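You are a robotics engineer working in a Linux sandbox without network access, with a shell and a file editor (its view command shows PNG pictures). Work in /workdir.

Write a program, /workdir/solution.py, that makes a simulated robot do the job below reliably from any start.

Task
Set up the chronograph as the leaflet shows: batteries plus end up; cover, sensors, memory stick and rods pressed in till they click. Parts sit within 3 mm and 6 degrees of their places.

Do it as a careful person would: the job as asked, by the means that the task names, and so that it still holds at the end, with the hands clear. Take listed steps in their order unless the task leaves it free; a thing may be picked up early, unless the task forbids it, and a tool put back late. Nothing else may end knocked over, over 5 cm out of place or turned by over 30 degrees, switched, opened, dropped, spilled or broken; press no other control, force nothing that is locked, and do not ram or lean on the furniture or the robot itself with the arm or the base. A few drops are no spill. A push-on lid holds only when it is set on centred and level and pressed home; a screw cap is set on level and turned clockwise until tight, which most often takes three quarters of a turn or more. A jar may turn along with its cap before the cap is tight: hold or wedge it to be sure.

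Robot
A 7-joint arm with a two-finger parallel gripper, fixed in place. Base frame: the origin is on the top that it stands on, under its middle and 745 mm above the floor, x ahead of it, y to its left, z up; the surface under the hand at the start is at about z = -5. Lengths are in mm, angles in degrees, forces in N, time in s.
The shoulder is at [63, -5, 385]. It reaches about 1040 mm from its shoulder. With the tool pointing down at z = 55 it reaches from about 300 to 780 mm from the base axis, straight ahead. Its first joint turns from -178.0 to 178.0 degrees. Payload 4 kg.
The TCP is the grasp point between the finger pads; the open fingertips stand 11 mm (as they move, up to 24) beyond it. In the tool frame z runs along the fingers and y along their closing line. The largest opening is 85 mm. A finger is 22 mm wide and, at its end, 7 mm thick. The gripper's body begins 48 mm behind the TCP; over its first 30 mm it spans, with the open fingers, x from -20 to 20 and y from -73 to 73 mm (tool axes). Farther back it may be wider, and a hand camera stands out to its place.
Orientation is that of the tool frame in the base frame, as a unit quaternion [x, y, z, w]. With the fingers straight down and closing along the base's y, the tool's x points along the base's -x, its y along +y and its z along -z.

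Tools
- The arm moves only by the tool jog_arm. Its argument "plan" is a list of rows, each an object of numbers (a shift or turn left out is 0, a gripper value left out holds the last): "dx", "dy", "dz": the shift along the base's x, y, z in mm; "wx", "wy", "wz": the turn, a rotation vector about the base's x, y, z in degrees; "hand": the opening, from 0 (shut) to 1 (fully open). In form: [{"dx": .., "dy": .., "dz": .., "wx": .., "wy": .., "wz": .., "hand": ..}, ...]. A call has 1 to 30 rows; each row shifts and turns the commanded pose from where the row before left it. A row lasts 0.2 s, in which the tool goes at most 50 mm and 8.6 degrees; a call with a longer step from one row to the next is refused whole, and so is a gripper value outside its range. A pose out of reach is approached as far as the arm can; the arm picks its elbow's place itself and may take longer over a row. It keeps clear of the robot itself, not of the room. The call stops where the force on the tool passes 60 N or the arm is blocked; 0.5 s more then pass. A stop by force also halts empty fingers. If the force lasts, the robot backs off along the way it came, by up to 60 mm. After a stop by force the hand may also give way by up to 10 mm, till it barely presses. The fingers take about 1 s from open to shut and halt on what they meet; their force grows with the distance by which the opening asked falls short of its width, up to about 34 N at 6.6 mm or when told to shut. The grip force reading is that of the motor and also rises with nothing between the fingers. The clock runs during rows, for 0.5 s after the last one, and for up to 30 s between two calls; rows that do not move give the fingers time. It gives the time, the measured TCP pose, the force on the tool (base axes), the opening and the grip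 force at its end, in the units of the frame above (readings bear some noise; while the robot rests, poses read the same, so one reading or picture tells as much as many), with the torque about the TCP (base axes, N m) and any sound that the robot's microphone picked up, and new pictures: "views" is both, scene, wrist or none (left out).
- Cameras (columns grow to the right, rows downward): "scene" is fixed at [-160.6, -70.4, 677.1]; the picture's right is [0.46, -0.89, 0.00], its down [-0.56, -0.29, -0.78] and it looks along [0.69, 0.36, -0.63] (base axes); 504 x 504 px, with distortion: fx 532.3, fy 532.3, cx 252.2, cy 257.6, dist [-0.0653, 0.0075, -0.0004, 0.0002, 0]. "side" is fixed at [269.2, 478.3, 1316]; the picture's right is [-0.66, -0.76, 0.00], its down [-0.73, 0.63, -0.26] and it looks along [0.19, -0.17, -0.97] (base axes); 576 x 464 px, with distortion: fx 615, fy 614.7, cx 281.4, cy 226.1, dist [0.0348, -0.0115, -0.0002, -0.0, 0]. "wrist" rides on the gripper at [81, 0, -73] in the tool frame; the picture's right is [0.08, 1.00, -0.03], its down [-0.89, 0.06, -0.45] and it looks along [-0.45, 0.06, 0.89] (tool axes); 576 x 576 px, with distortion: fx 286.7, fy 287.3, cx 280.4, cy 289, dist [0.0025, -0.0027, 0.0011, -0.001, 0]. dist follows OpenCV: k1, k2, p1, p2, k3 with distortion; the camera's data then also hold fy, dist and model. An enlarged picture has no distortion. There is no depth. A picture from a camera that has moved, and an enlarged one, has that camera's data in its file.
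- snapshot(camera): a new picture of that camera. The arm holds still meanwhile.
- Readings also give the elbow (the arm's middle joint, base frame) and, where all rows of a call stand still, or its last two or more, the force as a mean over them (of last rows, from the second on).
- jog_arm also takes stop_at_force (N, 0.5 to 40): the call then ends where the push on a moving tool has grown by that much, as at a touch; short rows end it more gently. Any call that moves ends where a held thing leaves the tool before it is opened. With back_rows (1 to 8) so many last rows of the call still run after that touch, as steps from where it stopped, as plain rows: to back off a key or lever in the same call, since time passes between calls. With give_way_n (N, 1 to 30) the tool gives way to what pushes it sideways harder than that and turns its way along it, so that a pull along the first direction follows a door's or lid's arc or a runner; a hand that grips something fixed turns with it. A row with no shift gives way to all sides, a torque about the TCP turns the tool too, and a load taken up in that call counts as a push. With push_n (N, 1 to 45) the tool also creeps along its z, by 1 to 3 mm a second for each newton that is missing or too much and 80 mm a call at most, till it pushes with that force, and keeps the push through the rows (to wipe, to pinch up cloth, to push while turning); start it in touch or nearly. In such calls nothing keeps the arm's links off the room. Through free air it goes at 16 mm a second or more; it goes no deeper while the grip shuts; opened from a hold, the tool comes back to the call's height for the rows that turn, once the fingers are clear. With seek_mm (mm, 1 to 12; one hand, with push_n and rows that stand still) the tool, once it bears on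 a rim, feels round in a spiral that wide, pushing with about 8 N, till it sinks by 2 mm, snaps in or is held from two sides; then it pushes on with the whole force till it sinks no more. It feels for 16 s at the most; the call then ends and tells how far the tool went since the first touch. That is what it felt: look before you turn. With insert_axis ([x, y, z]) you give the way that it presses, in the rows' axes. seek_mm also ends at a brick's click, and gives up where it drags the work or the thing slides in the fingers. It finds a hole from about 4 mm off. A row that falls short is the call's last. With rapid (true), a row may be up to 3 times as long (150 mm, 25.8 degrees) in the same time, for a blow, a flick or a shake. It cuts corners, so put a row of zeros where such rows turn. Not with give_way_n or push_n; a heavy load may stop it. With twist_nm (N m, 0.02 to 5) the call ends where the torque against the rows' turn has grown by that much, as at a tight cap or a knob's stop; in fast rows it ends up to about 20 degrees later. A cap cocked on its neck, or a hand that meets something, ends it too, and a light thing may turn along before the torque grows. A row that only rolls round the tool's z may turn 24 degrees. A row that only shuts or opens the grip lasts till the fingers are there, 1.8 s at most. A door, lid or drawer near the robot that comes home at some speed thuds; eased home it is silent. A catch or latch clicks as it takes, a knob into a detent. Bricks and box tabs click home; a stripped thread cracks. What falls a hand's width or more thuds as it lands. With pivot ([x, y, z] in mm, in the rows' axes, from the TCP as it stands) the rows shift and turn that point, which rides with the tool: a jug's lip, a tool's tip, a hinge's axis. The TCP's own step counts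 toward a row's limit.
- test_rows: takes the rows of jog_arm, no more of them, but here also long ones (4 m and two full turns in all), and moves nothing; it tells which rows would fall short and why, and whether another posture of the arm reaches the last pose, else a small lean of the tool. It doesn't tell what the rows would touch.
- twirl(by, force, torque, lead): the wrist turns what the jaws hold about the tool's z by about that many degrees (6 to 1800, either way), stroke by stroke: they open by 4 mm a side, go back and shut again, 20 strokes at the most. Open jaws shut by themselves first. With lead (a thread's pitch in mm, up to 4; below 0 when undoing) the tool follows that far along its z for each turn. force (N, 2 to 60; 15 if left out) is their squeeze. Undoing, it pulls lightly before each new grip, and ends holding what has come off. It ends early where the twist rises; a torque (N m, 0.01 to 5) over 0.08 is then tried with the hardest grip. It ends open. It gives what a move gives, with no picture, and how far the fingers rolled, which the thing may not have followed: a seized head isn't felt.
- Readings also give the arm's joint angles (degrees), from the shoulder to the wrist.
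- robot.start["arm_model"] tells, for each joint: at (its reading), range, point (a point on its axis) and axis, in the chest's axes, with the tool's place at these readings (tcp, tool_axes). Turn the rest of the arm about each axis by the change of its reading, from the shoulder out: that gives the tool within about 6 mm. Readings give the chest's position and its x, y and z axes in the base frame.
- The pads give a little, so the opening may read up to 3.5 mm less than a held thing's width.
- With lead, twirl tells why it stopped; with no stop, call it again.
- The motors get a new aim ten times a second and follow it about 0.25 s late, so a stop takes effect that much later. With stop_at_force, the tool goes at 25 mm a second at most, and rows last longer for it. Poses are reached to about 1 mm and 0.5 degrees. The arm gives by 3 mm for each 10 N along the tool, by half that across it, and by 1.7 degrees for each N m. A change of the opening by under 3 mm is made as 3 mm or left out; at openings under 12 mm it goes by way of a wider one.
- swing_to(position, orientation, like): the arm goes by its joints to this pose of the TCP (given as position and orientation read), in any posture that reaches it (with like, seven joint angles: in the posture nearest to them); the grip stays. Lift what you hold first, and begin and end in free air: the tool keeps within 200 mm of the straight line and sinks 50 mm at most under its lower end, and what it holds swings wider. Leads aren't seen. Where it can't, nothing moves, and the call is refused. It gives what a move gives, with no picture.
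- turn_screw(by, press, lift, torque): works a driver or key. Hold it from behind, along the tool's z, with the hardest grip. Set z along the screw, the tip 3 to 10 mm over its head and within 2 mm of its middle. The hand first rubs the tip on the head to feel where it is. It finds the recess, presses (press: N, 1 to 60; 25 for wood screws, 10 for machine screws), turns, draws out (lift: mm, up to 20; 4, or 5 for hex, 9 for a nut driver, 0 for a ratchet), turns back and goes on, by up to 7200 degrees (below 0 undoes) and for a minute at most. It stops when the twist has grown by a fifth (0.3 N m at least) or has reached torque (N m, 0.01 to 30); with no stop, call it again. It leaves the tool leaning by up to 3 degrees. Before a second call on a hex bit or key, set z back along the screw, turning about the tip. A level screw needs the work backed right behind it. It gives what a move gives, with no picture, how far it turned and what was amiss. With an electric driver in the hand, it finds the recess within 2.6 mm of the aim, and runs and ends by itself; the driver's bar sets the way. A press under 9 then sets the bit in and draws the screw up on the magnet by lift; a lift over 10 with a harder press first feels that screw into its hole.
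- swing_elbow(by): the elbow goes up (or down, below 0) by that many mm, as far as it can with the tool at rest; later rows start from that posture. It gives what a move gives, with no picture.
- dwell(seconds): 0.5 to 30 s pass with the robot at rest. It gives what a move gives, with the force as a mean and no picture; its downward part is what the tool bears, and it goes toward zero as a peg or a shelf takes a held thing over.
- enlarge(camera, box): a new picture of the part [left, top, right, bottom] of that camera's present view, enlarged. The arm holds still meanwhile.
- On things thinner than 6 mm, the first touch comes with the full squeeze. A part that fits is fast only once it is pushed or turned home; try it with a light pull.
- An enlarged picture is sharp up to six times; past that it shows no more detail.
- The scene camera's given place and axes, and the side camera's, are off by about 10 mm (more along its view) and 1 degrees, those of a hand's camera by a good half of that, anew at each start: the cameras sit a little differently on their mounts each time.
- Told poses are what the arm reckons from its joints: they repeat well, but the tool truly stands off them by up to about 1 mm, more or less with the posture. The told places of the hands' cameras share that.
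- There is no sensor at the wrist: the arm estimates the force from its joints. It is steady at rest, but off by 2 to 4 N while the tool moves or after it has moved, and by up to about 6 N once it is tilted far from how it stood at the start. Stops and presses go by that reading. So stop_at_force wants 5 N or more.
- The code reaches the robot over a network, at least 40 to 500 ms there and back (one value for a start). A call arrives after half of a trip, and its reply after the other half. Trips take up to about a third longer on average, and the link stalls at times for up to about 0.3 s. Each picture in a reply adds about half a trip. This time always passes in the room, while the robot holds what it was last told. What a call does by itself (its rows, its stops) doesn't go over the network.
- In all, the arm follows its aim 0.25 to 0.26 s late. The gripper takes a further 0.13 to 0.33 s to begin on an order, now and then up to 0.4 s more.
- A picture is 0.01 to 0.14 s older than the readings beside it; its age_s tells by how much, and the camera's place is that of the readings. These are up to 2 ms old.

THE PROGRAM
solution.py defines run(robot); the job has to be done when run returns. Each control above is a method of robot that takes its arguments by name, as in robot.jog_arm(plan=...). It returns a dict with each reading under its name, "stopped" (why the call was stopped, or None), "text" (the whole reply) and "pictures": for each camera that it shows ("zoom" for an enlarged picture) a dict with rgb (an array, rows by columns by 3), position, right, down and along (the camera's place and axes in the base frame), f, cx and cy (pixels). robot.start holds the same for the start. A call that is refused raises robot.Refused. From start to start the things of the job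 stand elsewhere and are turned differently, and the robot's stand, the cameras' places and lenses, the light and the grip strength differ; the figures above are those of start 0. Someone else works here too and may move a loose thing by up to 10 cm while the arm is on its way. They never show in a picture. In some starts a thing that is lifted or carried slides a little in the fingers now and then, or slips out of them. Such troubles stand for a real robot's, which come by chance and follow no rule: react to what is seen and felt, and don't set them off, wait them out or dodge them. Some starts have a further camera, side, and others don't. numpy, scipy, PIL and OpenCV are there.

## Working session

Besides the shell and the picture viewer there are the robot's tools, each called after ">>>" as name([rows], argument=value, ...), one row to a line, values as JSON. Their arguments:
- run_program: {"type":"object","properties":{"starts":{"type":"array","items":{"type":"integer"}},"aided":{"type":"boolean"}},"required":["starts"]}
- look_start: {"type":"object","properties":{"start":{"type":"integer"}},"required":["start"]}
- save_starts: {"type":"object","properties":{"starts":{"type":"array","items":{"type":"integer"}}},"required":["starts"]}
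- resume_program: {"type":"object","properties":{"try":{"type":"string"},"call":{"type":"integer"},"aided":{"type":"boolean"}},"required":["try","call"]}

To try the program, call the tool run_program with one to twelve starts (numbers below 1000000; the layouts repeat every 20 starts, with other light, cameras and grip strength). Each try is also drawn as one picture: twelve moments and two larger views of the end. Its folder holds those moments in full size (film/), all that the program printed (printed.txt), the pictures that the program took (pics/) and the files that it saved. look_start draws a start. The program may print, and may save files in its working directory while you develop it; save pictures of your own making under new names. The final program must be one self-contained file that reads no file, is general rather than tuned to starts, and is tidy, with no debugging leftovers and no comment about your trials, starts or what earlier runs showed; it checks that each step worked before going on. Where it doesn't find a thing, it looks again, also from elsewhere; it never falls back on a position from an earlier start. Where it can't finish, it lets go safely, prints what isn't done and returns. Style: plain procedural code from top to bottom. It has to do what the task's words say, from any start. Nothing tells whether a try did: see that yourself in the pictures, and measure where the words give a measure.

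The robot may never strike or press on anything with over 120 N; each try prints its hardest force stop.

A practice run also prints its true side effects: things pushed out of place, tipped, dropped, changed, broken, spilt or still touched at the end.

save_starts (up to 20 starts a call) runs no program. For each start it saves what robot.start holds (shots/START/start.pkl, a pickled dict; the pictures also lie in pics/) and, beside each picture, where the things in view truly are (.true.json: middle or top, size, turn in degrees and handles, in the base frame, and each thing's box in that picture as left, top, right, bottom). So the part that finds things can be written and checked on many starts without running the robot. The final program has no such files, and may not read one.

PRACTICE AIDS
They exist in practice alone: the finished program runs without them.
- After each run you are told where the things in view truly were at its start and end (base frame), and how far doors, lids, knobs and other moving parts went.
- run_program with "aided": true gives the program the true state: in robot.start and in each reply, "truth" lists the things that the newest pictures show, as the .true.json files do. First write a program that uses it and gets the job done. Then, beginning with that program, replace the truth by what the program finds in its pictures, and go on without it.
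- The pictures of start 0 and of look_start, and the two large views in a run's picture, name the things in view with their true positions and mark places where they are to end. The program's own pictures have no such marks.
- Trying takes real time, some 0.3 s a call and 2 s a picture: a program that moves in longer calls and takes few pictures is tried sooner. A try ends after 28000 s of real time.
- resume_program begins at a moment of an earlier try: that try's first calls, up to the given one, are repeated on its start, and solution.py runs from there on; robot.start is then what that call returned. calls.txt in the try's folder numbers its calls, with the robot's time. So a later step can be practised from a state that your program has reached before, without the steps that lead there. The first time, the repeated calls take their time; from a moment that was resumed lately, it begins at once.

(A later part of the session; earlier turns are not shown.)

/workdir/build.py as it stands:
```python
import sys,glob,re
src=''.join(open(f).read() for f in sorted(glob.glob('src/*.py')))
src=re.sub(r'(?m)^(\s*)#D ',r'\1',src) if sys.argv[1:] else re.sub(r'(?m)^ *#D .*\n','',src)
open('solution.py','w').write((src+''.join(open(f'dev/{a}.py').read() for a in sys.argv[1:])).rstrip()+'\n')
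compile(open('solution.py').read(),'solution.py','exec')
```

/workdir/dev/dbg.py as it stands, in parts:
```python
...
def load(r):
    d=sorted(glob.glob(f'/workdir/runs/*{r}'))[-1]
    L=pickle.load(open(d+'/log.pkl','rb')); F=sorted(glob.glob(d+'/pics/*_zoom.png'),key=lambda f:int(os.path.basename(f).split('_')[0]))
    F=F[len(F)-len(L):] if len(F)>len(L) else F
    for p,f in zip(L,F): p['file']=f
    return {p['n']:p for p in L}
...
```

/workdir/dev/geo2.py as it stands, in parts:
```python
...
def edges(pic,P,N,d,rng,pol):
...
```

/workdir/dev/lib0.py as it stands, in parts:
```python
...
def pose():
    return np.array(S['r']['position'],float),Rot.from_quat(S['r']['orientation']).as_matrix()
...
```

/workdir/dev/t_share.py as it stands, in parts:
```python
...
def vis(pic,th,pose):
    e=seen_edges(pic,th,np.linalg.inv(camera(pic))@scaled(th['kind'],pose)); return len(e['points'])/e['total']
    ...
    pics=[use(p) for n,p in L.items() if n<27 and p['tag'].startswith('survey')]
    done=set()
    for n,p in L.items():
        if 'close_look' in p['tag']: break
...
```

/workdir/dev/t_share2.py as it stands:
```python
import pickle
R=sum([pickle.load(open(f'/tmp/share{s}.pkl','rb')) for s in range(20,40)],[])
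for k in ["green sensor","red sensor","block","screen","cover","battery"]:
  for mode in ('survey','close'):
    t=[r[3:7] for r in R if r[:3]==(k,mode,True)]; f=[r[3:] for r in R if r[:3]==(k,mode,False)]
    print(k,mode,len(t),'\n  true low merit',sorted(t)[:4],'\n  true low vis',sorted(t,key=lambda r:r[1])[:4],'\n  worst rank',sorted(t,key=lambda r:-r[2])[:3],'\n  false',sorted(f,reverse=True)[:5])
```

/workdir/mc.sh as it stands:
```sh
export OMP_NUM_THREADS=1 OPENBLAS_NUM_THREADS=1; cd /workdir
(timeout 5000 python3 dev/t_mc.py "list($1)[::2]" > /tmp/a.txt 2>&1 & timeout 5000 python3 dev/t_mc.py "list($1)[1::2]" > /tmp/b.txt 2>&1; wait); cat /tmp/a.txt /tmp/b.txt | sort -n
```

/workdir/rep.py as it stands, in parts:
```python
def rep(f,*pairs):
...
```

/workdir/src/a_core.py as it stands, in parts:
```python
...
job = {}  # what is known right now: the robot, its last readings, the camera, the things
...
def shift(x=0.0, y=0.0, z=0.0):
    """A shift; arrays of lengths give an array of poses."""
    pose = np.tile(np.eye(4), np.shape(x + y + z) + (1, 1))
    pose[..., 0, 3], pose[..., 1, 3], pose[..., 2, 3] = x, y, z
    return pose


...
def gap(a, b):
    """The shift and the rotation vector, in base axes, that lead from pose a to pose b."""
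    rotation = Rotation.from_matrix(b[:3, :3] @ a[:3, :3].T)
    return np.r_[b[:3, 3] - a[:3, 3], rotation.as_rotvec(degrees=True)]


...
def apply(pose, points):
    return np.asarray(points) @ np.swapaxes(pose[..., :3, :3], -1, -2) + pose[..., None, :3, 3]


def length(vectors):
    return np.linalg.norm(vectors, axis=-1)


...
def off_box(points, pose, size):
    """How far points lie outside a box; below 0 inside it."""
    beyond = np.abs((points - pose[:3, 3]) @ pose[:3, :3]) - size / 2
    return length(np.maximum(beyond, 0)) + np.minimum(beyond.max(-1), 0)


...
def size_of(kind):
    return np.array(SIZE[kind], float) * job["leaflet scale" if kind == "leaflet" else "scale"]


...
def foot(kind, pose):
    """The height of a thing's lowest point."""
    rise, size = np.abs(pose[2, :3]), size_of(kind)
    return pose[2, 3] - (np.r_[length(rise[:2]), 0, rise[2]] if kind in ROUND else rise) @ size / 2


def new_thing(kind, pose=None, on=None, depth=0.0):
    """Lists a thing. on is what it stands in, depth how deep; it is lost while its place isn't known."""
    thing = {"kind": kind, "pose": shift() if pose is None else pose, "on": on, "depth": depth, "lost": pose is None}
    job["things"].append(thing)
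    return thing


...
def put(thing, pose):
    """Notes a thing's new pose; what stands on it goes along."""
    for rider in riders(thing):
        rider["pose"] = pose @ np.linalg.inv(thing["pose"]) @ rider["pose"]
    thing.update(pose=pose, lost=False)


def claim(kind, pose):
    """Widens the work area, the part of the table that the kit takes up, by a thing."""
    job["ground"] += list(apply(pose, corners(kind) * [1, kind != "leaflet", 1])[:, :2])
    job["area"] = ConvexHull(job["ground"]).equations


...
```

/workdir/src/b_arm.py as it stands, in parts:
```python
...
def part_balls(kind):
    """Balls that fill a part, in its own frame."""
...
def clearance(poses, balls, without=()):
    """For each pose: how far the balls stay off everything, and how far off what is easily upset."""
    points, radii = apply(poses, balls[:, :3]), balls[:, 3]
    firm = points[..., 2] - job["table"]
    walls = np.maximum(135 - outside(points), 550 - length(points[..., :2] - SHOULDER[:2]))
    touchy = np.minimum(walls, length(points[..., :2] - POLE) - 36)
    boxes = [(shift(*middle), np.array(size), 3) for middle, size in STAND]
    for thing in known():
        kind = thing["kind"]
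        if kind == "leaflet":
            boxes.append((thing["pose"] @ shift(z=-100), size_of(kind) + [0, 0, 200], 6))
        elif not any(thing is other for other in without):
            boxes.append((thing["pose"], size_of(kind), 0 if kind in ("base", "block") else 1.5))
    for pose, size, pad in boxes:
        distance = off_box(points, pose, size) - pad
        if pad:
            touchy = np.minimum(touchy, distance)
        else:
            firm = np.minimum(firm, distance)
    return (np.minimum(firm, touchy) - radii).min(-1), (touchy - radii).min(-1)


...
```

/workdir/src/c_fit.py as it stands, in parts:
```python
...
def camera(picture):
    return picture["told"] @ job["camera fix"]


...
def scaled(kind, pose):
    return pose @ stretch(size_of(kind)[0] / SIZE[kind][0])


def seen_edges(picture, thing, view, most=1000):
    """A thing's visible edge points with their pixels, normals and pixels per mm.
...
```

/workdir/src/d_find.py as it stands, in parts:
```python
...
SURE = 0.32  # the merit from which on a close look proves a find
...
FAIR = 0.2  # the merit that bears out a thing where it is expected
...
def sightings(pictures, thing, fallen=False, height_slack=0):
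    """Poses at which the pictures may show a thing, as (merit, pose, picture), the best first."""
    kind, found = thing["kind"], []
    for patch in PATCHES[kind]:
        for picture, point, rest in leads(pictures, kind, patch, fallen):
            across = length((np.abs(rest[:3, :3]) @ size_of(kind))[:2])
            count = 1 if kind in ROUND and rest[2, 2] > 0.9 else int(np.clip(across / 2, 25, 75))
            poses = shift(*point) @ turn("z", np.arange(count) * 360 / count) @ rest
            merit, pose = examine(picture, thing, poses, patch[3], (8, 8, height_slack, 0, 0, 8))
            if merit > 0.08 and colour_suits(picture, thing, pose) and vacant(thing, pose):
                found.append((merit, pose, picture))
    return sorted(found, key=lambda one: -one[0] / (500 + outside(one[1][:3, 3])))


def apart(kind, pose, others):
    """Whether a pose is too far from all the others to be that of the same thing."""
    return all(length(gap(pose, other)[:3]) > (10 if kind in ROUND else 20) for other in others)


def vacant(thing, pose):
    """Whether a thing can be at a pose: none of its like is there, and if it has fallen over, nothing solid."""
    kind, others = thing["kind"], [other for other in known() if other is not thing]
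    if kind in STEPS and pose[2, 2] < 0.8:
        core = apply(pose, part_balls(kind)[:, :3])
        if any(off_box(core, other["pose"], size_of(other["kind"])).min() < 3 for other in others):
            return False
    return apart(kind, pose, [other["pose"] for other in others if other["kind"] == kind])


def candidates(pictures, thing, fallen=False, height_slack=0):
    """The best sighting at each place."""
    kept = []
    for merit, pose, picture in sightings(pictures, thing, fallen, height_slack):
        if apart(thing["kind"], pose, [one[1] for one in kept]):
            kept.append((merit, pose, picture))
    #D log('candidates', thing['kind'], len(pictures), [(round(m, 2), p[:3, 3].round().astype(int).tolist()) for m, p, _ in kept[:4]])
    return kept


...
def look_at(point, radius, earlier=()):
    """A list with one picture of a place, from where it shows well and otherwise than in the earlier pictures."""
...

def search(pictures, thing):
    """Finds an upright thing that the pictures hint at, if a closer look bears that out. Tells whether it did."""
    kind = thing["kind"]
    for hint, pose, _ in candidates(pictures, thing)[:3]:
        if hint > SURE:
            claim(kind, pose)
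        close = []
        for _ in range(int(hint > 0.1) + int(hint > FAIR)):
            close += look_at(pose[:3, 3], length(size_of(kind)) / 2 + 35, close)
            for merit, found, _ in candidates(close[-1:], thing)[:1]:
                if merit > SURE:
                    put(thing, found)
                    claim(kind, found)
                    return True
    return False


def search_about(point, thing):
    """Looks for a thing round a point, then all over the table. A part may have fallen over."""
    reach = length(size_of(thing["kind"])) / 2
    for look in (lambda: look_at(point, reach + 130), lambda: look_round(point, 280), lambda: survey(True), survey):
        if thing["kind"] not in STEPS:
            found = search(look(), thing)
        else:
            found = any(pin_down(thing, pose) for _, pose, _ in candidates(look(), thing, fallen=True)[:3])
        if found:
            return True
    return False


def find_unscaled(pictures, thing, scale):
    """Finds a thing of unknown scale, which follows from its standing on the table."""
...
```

View /tmp/m.jpg

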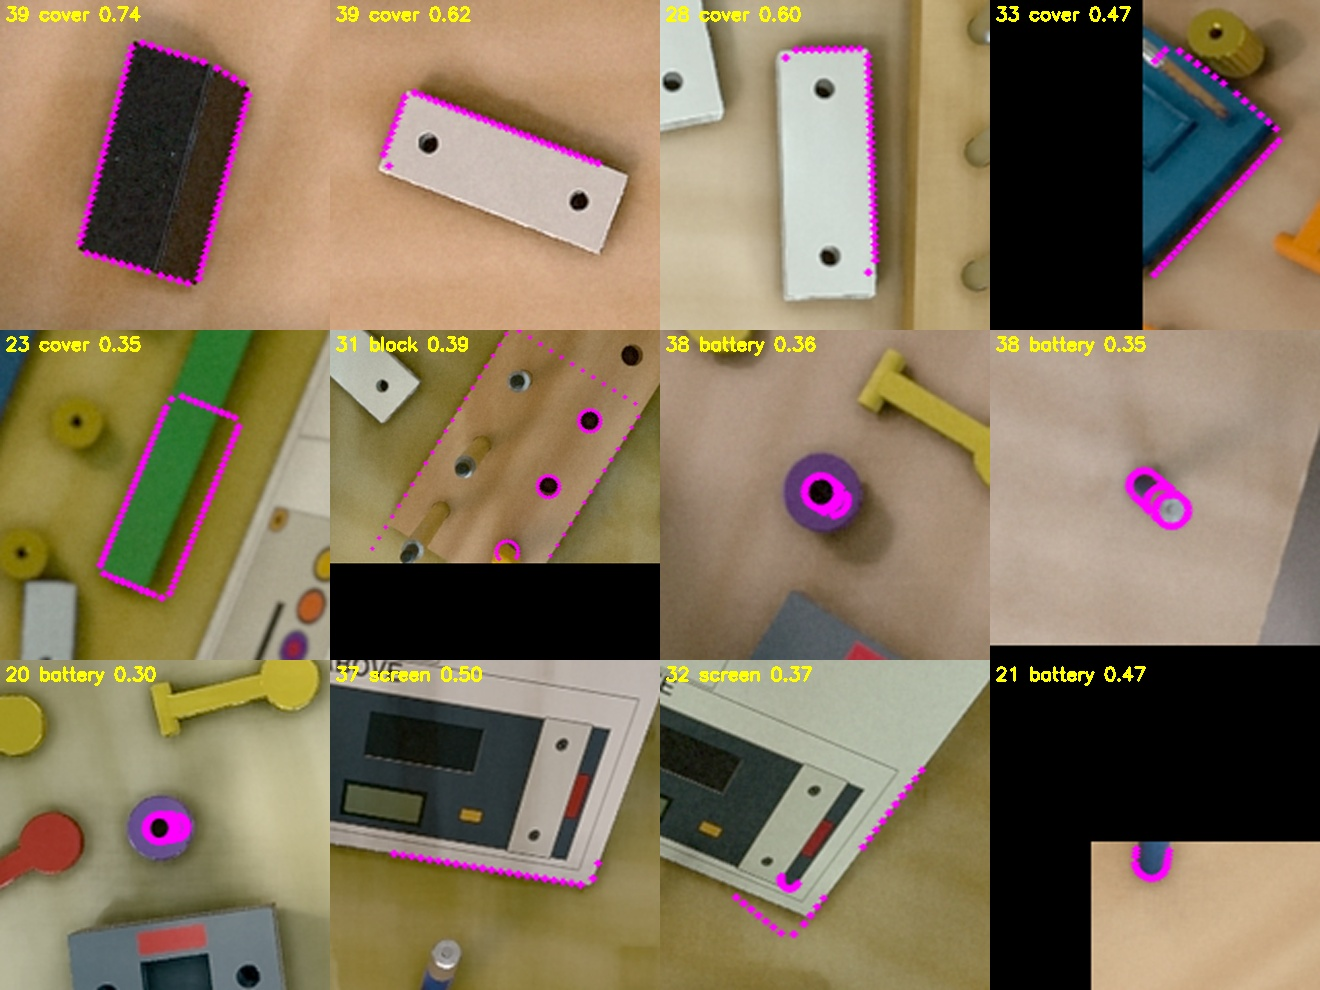

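```bash
cd /workdir && grep 'candidates battery' runs/023_start58/log.txt runs/027_start46/log.txt runs/026_start50/log.txt | head -22 | cut -c1-220; cp -r src old/src_v26b; python3 - <<'E'
from rep import rep
rep('a_core.py','''def new_thing(''','''def solid(thing):
    """The pose and the size of the box that a thing takes up; the leaflet's takes in its easel."""
    back = 200 * (thing["kind"] == "leaflet")
    return thing["pose"] @ shift(z=-back / 2), size_of(thing["kind"]) + [0, 0, back]


def new_thing(''')
rep('b_arm.py',('''    for thing in known():
        kind = thing["kind"]''','''    for pose, size, pad in boxes:'''),'''    boxes += [(*solid(thing), {"base": 0, "block": 0, "leaflet": 6}.get(thing["kind"], 1.5))
              for thing in known() if not any(thing is other for other in without)]
''')
rep('d_find.py',('def vacant(','def candidates('),'''def vacant(thing, pose):
    """Whether a thing can be at a pose: none of its like is there, nor anything solid, unless it stands in that."""
    kind, others = thing["kind"], [other for other in known() if other is not thing]
    if kind != "leaflet" and (pose[2, 2] < 0.8 or foot(kind, pose) < job["table"] + 2):
        core = apply(pose, part_balls(kind)[:, :3])
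        if any(off_box(core, *solid(other)).min() < 3 for other in others):
            return False
    return apart(kind, pose, [other["pose"] for other in others if other["kind"] == kind])


''')
E
cat rep.py; diff -r src old/src_v26b
```

```text
runs/023_start58/log.txt:candidates battery 18 [(0.41, [343, 111, 23]), (0.37, [664, -97, 23]), (0.36, [36, 341, 23]), (0.35, [568, -233, 23])]
runs/023_start58/log.txt:candidates battery 1 [(0.46, [342, 109, 23])]
runs/023_start58/log.txt:candidates battery 18 [(0.37, [664, -97, 23]), (0.36, [36, 341, 23]), (0.35, [568, -233, 23]), (0.12, [26, 345, 23])]
runs/023_start58/log.txt:candidates battery 1 [(0.48, [663, -100, 23]), (0.11, [657, -108, 23])]
runs/023_start58/log.txt:candidates battery 18 [(0.36, [36, 341, 23]), (0.35, [568, -233, 23]), (0.12, [26, 345, 23]), (0.11, [87, 470, 23])]
runs/023_start58/log.txt:candidates battery 1 []
runs/023_start58/log.txt:candidates battery 1 []
runs/023_start58/log.txt:candidates battery 1 [(0.47, [568, -233, 23])]
runs/027_start46/log.txt:candidates battery 18 [(0.55, [431, 339, 27]), (0.52, [351, 349, 27]), (0.44, [674, 269, 27]), (0.2, [-274, 299, 27])]
runs/027_start46/log.txt:candidates battery 1 [(0.45, [351, 349, 27]), (0.39, [430, 339, 27])]
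runs/027_start46/log.txt:candidates battery 18 [(0.55, [431, 339, 27]), (0.44, [674, 269, 27]), (0.2, [-274, 299, 27]), (0.08, [681, 282, 27])]
runs/027_start46/log.txt:candidates battery 1 [(0.39, [430, 339, 27])]
runs/027_start46/log.txt:candidates battery 18 [(0.44, [674, 269, 27]), (0.2, [-274, 299, 27]), (0.08, [681, 282, 27]), (0.1, [-265, 186, 27])]
runs/027_start46/log.txt:candidates battery 1 [(0.1, [677, 262, 27])]
runs/027_start46/log.txt:candidates battery 1 [(0.46, [674, 269, 27])]
runs/027_start46/log.txt:candidates battery 1 [(0.29, [472, 365, 6]), (0.14, [466, 383, 6])]
runs/027_start46/log.txt:candidates battery 1 [(0.39, [191, 311, 44]), (0.25, [179, 239, 44]), (0.25, [128, 246, 44]), (0.15, [274, 246, 44])]
runs/026_start50/log.txt:candidates battery 18 [(0.43, [509, 199, 19]), (0.41, [570, 326, 19]), (0.27, [934, 214, 19]), (0.23, [149, 340, 19])]
runs/026_start50/log.txt:candidates battery 1 [(0.49, [510, 198, 19])]
runs/026_start50/log.txt:candidates battery 18 [(0.41, [570, 326, 19]), (0.27, [934, 214, 19]), (0.23, [149, 340, 19]), (0.19, [138, 342, 19])]
runs/026_start50/log.txt:candidates battery 1 [(0.49, [570, 323, 19])]
runs/026_start50/log.txt:candidates battery 18 [(0.27, [934, 214, 19]), (0.23, [149, 340, 19]), (0.19, [138, 342, 19]), (0.14, [-48, 236, 19])]
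def rep(f,*pairs):
    s=open('/workdir/src/'+f).read()
    for a,b in zip(pairs[::2],pairs[1::2]):
        if isinstance(a,tuple):
            i=s.index(a[0]); j=s.index(a[1],i+1) if a[1] else len(s); s=s[:i]+b+s[j:]
        else:
            assert s.count(a)==1,(f,a,s.count(a)); s=s.replace(a,b)
    open('/workdir/src/'+f,'w').write(s)
diff -r src/a_core.py old/src_v26b/a_core.py
138,143d137
< def solid(thing):
<     """The pose and the size of the box that a thing takes up; the leaflet's takes in its easel."""
<     back = 200 * (thing["kind"] == "leaflet")
<     return thing["pose"] @ shift(z=-back / 2), size_of(thing["kind"]) + [0, 0, back]
< 
< 
diff -r src/b_arm.py old/src_v26b/b_arm.py
115,116c115,120
<     boxes += [(*solid(thing), {"base": 0, "block": 0, "leaflet": 6}.get(thing["kind"], 1.5))
<               for thing in known() if not any(thing is other for other in without)]
---
>     for thing in known():
>         kind = thing["kind"]
>         if kind == "leaflet":
>             boxes.append((thing["pose"] @ shift(z=-100), size_of(kind) + [0, 0, 200], 6))
>         elif not any(thing is other for other in without):
>             boxes.append((thing["pose"], size_of(kind), 0 if kind in ("base", "block") else 1.5))
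diff -r src/d_find.py old/src_v26b/d_find.py
122c122
<     """Whether a thing can be at a pose: none of its like is there, nor anything solid, unless it stands in that."""
---
>     """Whether a thing can be at a pose: none of its like is there, and if it has fallen over, nothing solid."""
124c124
<     if kind != "leaflet" and (pose[2, 2] < 0.8 or foot(kind, pose) < job["table"] + 2):
---
>     if kind in STEPS and pose[2, 2] < 0.8:
126c126
<         if any(off_box(core, *solid(other)).min() < 3 for other in others):
---
>         if any(off_box(core, other["pose"], size_of(other["kind"])).min() < 3 for other in others):
```

```bash
cd /workdir && python3 - <<'E'
from rep import rep
rep('a_core.py','''    job["ground"] += list(''','''    job["ground"] = job["ground"] + list(''')
rep('d_find.py','''                found.append((merit, pose, picture))
    return sorted(found, key=lambda one: -one[0] / (500''','''                edges = seen_edges(picture, thing, np.linalg.inv(camera(picture)) @ scaled(kind, pose))
                found.append((merit * min(1.0, len(edges["points"]) / edges["total"] / 0.65), pose, picture))
    return sorted(found, key=lambda one: -one[0] / (500''',
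'''    """Poses at which the pictures may show a thing, as (merit, pose, picture), the best first."""''',
'''    """Poses at which the pictures may show a thing, as (merit, pose, picture), the best first.

    A pose at which little of the thing is in view counts for less, since any straight edge would fit it.
    """''',
('def search(pictures','def search_about'),'''def search(pictures, thing):
    """Finds an upright thing that the pictures hint at, if a closer look bears that out. Tells whether it did."""
    kind, ground, area = thing["kind"], job["ground"], job["area"]
    for hint, pose, _ in candidates(pictures, thing)[:3]:
        if hint > SURE:
            claim(kind, pose)
        close = []
        for _ in range(int(hint > 0.1) + int(hint > FAIR)):
            close += look_at(pose[:3, 3], length(size_of(kind)) / 2 + 35, close)
            for merit, found, _ in candidates(close[-1:], thing)[:1]:
                if merit > SURE and length(gap(pose, found)[:2]) < 65:
                    put(thing, found)
                    claim(kind, found)
                    return True
        job.update(ground=ground, area=area)
    return False


''')
s=open('dev/t_share.py').read()
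s=s.replace('''    done=set()
''','''    done=set(); job['slopes']={}
    for th,sc in zip(job['things'],('scale','leaflet scale')):
        k=th['kind']; c=candidates(pics,th,height_slack=25)
        for rank,(m,P,q) in enumerate(c[:4]): R.append((k,'survey',bool(length(P[:2,3]-g(k)[0]['pose'][:2,3])<45),round(float(m),2),round(vis(q,th,P),2),rank,s,P[:2,3].round().astype(int).tolist()))
        _c=candidates; candidates=lambda *a,**k:c; find_unscaled(pics,th,sc); candidates=_c
''')
open('dev/t_share.py','w').write(s)
s=open('dev/t_share2.py').read().replace('["green sensor"','["base","leaflet","green sensor"').replace("    print(k,mode","    t and print(k,mode").replace(""",'\\n  true low vis',sorted(t,key=lambda r:r[1])[:4]""","").replace("[:5])","[:4])")
open('dev/t_share2.py','w').write(s)
E
time bash par.sh dev/t_share.py; python3 dev/t_share2.py
```

```text
Traceback (most recent call last):
  File "/workdir/dev/t_share.py", line 12, in <module>
    for rank,(m,P,q) in enumerate(c[:4]): R.append((k,'survey',bool(length(P[:2,3]-g(k)[0]['pose'][:2,3])<45),round(float(m),2),round(vis(q,th,P),2),rank,s,P[:2,3].round().astype(int).tolist()))
                                                                                   ~~~~^^^
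IndexError: list index out of range
base survey 30 
  true low merit [(0.08, 0.97, 3, 25), (0.09, 0.99, 3, 26), (0.09, 1.0, 2, 31), (0.09, 1.0, 2, 35)] 
  worst rank [(0.08, 0.97, 3, 25), (0.09, 0.99, 3, 26), (0.11, 1.0, 2, 23)] 
  false [(0.11, 0.45, 1, 34, [94, 235]), (0.03, 0.23, 1, 27, [355, 354]), (0.03, 0.21, 1, 20, [190, 461]), (0.03, 0.2, 3, 35, [738, 84])]
leaflet survey 19 
  true low merit [(0.09, 0.37, 2, 28), (0.09, 0.71, 2, 30), (0.17, 0.35, 1, 27), (0.39, 0.56, 0, 23)] 
  worst rank [(0.09, 0.37, 2, 28), (0.09, 0.71, 2, 30), (0.17, 0.35, 1, 27)] 
  false [(0.14, 0.83, 1, 26, [669, 438]), (0.13, 0.82, 1, 33, [665, 497]), (0.13, 0.72, 2, 27, [671, -281]), (0.12, 0.72, 1, 34, [-226, 343])]
green sensor survey 20 
  true low merit [(0.29, 0.94, 0, 23), (0.47, 1.0, 0, 27), (0.48, 1.0, 0, 24), (0.53, 1.0, 0, 30)] 
  worst rank [(0.6, 1.0, 0, 20), (0.64, 1.0, 0, 21), (0.56, 1.0, 0, 22)] 
  false [(0.22, 1.0, 2, 34, [-193, 490]), (0.22, 1.0, 1, 34, [-65, 461]), (0.21, 1.0, 2, 28, [-261, 317]), (0.21, 1.0, 1, 26, [-321, 395])]
green sensor close 20 
  true low merit [(0.36, 1.0, 0, 26), (0.41, 1.0, 0, 36), (0.46, 1.0, 0, 20), (0.48, 1.0, 0, 24)] 
  worst rank [(0.46, 1.0, 0, 20), (0.52, 1.0, 0, 21), (0.58, 1.0, 0, 22)] 
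  false []
red sensor survey 20 
  true low merit [(0.42, 1.0, 0, 23), (0.47, 1.0, 0, 24), (0.47, 1.0, 0, 35), (0.53, 1.0, 0, 30)] 
  worst rank [(0.55, 1.0, 0, 20), (0.59, 1.0, 0, 21), (0.61, 1.0, 0, 22)] 
  false [(0.21, 0.61, 1, 29, [84, 198]), (0.2, 1.0, 4, 37, [-228, 535]), (0.2, 1.0, 1, 34, [-42, 543]), (0.2, 1.0, 1, 23, [211, 223])]
red sensor close 20 
  true low merit [(0.42, 1.0, 0, 28), (0.44, 1.0, 0, 33), (0.49, 1.0, 0, 35), (0.49, 1.0, 0, 36)] 
  worst rank [(0.59, 1.0, 0, 20), (0.53, 1.0, 0, 21), (0.61, 1.0, 0, 22)] 
  false []
block survey 20 
  true low merit [(0.38, 1.0, 0, 23), (0.47, 0.7, 0, 27), (0.47, 0.96, 0, 32), (0.48, 0.99, 0, 36)] 
  worst rank [(0.58, 1.0, 0, 20), (0.54, 0.92, 0, 21), (0.6, 1.0, 0, 22)] 
  false [(0.43, 0.29, 1, 36, [285, 305]), (0.39, 0.78, 1, 31, [245, -284]), (0.35, 0.18, 1, 39, [340, 193]), (0.33, 0.84, 1, 37, [599, 139])]
block close 20 
  true low merit [(0.42, 1.0, 0, 32), (0.44, 1.0, 0, 38), (0.45, 1.0, 0, 35), (0.45, 1.0, 0, 37)] 
  worst rank [(0.59, 1.0, 0, 20), (0.52, 1.0, 0, 21), (0.64, 1.0, 0, 22)] 
  false [(0.33, 0.89, 1, 39, [714, 138]), (0.3, 1.0, 2, 39, [690, 39]), (0.3, 1.0, 1, 26, [550, 228]), (0.3, 0.89, 1, 22, [542, -255])]
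screen survey 40 
  true low merit [(0.47, 1.0, 1, 27), (0.5, 1.0, 1, 23), (0.55, 1.0, 1, 24), (0.56, 1.0, 1, 38)] 
  worst rank [(0.65, 1.0, 1, 20), (0.71, 1.0, 1, 21), (0.72, 1.0, 1, 22)] 
  false [(0.5, 0.23, 2, 37, [525, 505]), (0.4, 0.23, 2, 38, [481, 252]), (0.27, 0.37, 3, 38, [623, 195]), (0.24, 0.19, 4, 38, [601, 209])]
screen close 49 
  true low merit [(0.34, 0.4, 1, 28), (0.38, 0.46, 1, 34), (0.38, 0.47, 1, 30), (0.39, 0.47, 1, 33)] 
  worst rank [(0.42, 0.46, 1, 20), (0.6, 0.83, 1, 24), (0.34, 0.4, 1, 28)] 
  false [(0.13, 0.74, 1, 38, [468, 217]), (0.12, 1.0, 1, 39, [791, 266]), (0.12, 1.0, 1, 27, [810, -33]), (0.12, 0.89, 1, 35, [341, -141])]
cover survey 20 
  true low merit [(0.42, 1.0, 0, 26), (0.45, 1.0, 0, 36), (0.49, 1.0, 0, 35), (0.5, 0.93, 0, 33)] 
  worst rank [(0.74, 1.0, 0, 20), (0.72, 1.0, 0, 21), (0.6, 1.0, 0, 22)] 
  false [(0.62, 0.51, 1, 39, [458, -3]), (0.38, 0.53, 1, 33, [-273, 259]), (0.35, 1.0, 1, 23, [85, 477]), (0.35, 0.97, 2, 22, [-343, 547])]
cover close 20 
  true low merit [(0.4, 1.0, 0, 27), (0.43, 1.0, 0, 26), (0.45, 1.0, 0, 34), (0.45, 1.0, 0, 37)] 
  worst rank [(0.68, 1.0, 0, 20), (0.69, 1.0, 0, 21), (0.7, 1.0, 0, 22)] 
  false []
battery survey 56 
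  true low merit [(0.25, 1.0, 1, 35), (0.25, 1.0, 2, 23), (0.26, 1.0, 2, 36), (0.27, 0.78, 2, 28)] 
  worst rank [(0.35, 1.0, 3, 38), (0.36, 1.0, 2, 20), (0.28, 1.0, 2, 21)] 
  false [(0.36, 1.0, 2, 38, [36, 341]), (0.3, 1.0, 3, 20, [74, 305]), (0.28, 1.0, 3, 39, [135, 274]), (0.25, 0.83, 1, 36, [423, 486])]
battery close 69 
  true low merit [(0.09, 1.0, 1, 33), (0.1, 1.0, 0, 26), (0.3, 1.0, 0, 30), (0.36, 0.5, 1, 31)] 
  worst rank [(0.46, 1.0, 1, 21), (0.41, 1.0, 1, 25), (0.39, 1.0, 1, 26)] 
  false [(0.12, 1.0, 1, 33, [708, 179]), (0.12, 1.0, 1, 27, [814, 304]), (0.12, 0.42, 2, 31, [442, -228]), (0.11, 1.0, 2, 35, [208, -404])]
real	7m23.703s
user	12m4.640s
sys	0m1.840s
```

```bash
cd /workdir && sed -i "s/length(P\[:2,3\]-g(k)\[0\]\['pose'\]\[:2,3\])<45/length(P[:2,3]-[t for t in list(L.values())[26]['state']['things'] if t['kind']==k][0]['pose'][:2,3])<45 and rank==0/" dev/t_share.py && export OMP_NUM_THREADS=1 OPENBLAS_NUM_THREADS=1 && (python3 dev/t_share.py '[36,37]' & python3 dev/t_share.py '[38,39]'; wait); python3 - <<'E'
import pickle
R=sum([pickle.load(open(f'/tmp/share{s}.pkl','rb')) for s in range(20,40)],[])
for k in ('base','leaflet'): print(k,[(r[3],r[4],r[2]) for r in R if r[0]==k and r[5]==0]); print('  second',sorted([r[3:] for r in R if r[0]==k and r[5]>0],reverse=True)[:4])
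for k in ('block','screen','cover','battery'): print(k,sorted([r[3:] for r in R if r[0]==k and not r[2] and r[6]>35],reverse=True)[:4])
E
```

```text
base [(0.63, 0.93, True), (0.65, 0.99, True), (0.6, 0.91, True), (0.44, 0.7, True), (0.56, 1.0, True), (0.6, 0.97, True), (0.59, 1.0, True), (0.56, 1.0, True), (0.58, 0.96, True), (0.62, 1.0, True), (0.58, 1.0, True), (0.54, 0.7, True), (0.61, 0.99, True), (0.59, 1.0, True), (0.65, 1.0, True), (0.62, 0.98, True), (0.53, 0.7, True), (0.6, 1.0, True), (0.61, 0.99, True), (0.63, 1.0, True)]
  second [(0.6, 0.63, 1, 25, [135, 303]), (0.58, 0.79, 1, 35, [281, 110]), (0.57, 0.69, 1, 26, [136, 290]), (0.56, 1.0, 1, 29, [385, -4])]
leaflet [(0.67, 0.7, True), (0.53, 0.57, True), (0.62, 0.65, True), (0.39, 0.56, True), (0.54, 0.65, True), (0.62, 0.64, True), (0.65, 0.62, True), (0.55, 0.55, True), (0.53, 0.53, True), (0.53, 0.85, True), (0.58, 0.65, True), (0.56, 0.58, True), (0.59, 0.58, True), (0.52, 0.7, True), (0.68, 0.72, True), (0.66, 0.63, True), (0.54, 0.58, True), (0.7, 0.66, True), (0.51, 0.66, True), (0.65, 0.62, True)]
  second [(0.17, 0.35, 1, 27, [418, 482]), (0.14, 0.83, 1, 26, [669, 438]), (0.13, 0.82, 1, 33, [665, 497]), (0.13, 0.72, 2, 27, [671, -281])]
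block [(0.33, 0.89, 1, 39, [714, 138]), (0.33, 0.84, 1, 37, [599, 139]), (0.31, 0.9, 1, 36, [706, 194]), (0.3, 1.0, 2, 39, [690, 39])]
screen [(0.15, 1.0, 2, 37, [-62, 456]), (0.15, 0.47, 2, 36, [-105, 188]), (0.15, 0.44, 2, 39, [120, 239]), (0.14, 0.98, 3, 36, [-124, 206])]
cover [(0.31, 1.0, 1, 37, [-253, 444]), (0.26, 1.0, 2, 37, [547, -181]), (0.26, 1.0, 1, 38, [826, 23]), (0.24, 1.0, 2, 36, [-132, 273])]
battery [(0.36, 1.0, 1, 38, [36, 341]), (0.28, 1.0, 3, 39, [135, 274]), (0.22, 1.0, 3, 36, [-70, 368]), (0.21, 1.0, 3, 37, [-190, 345])]
```

```bash
cd /workdir && cp -r src old/src_v27 && bash mc.sh 'range(-27,-23)' | tail; python3 build.py && python3 -m pyflakes solution.py 2>&1 | head; awk 'length>120' solution.py | wc -l; wc -l solution.py; grep -c '#D' solution.py
```

```text
-24 ok cov32.0 putcov 21
python3.13: No module named pyflakes
0
1694 solution.py
0
```

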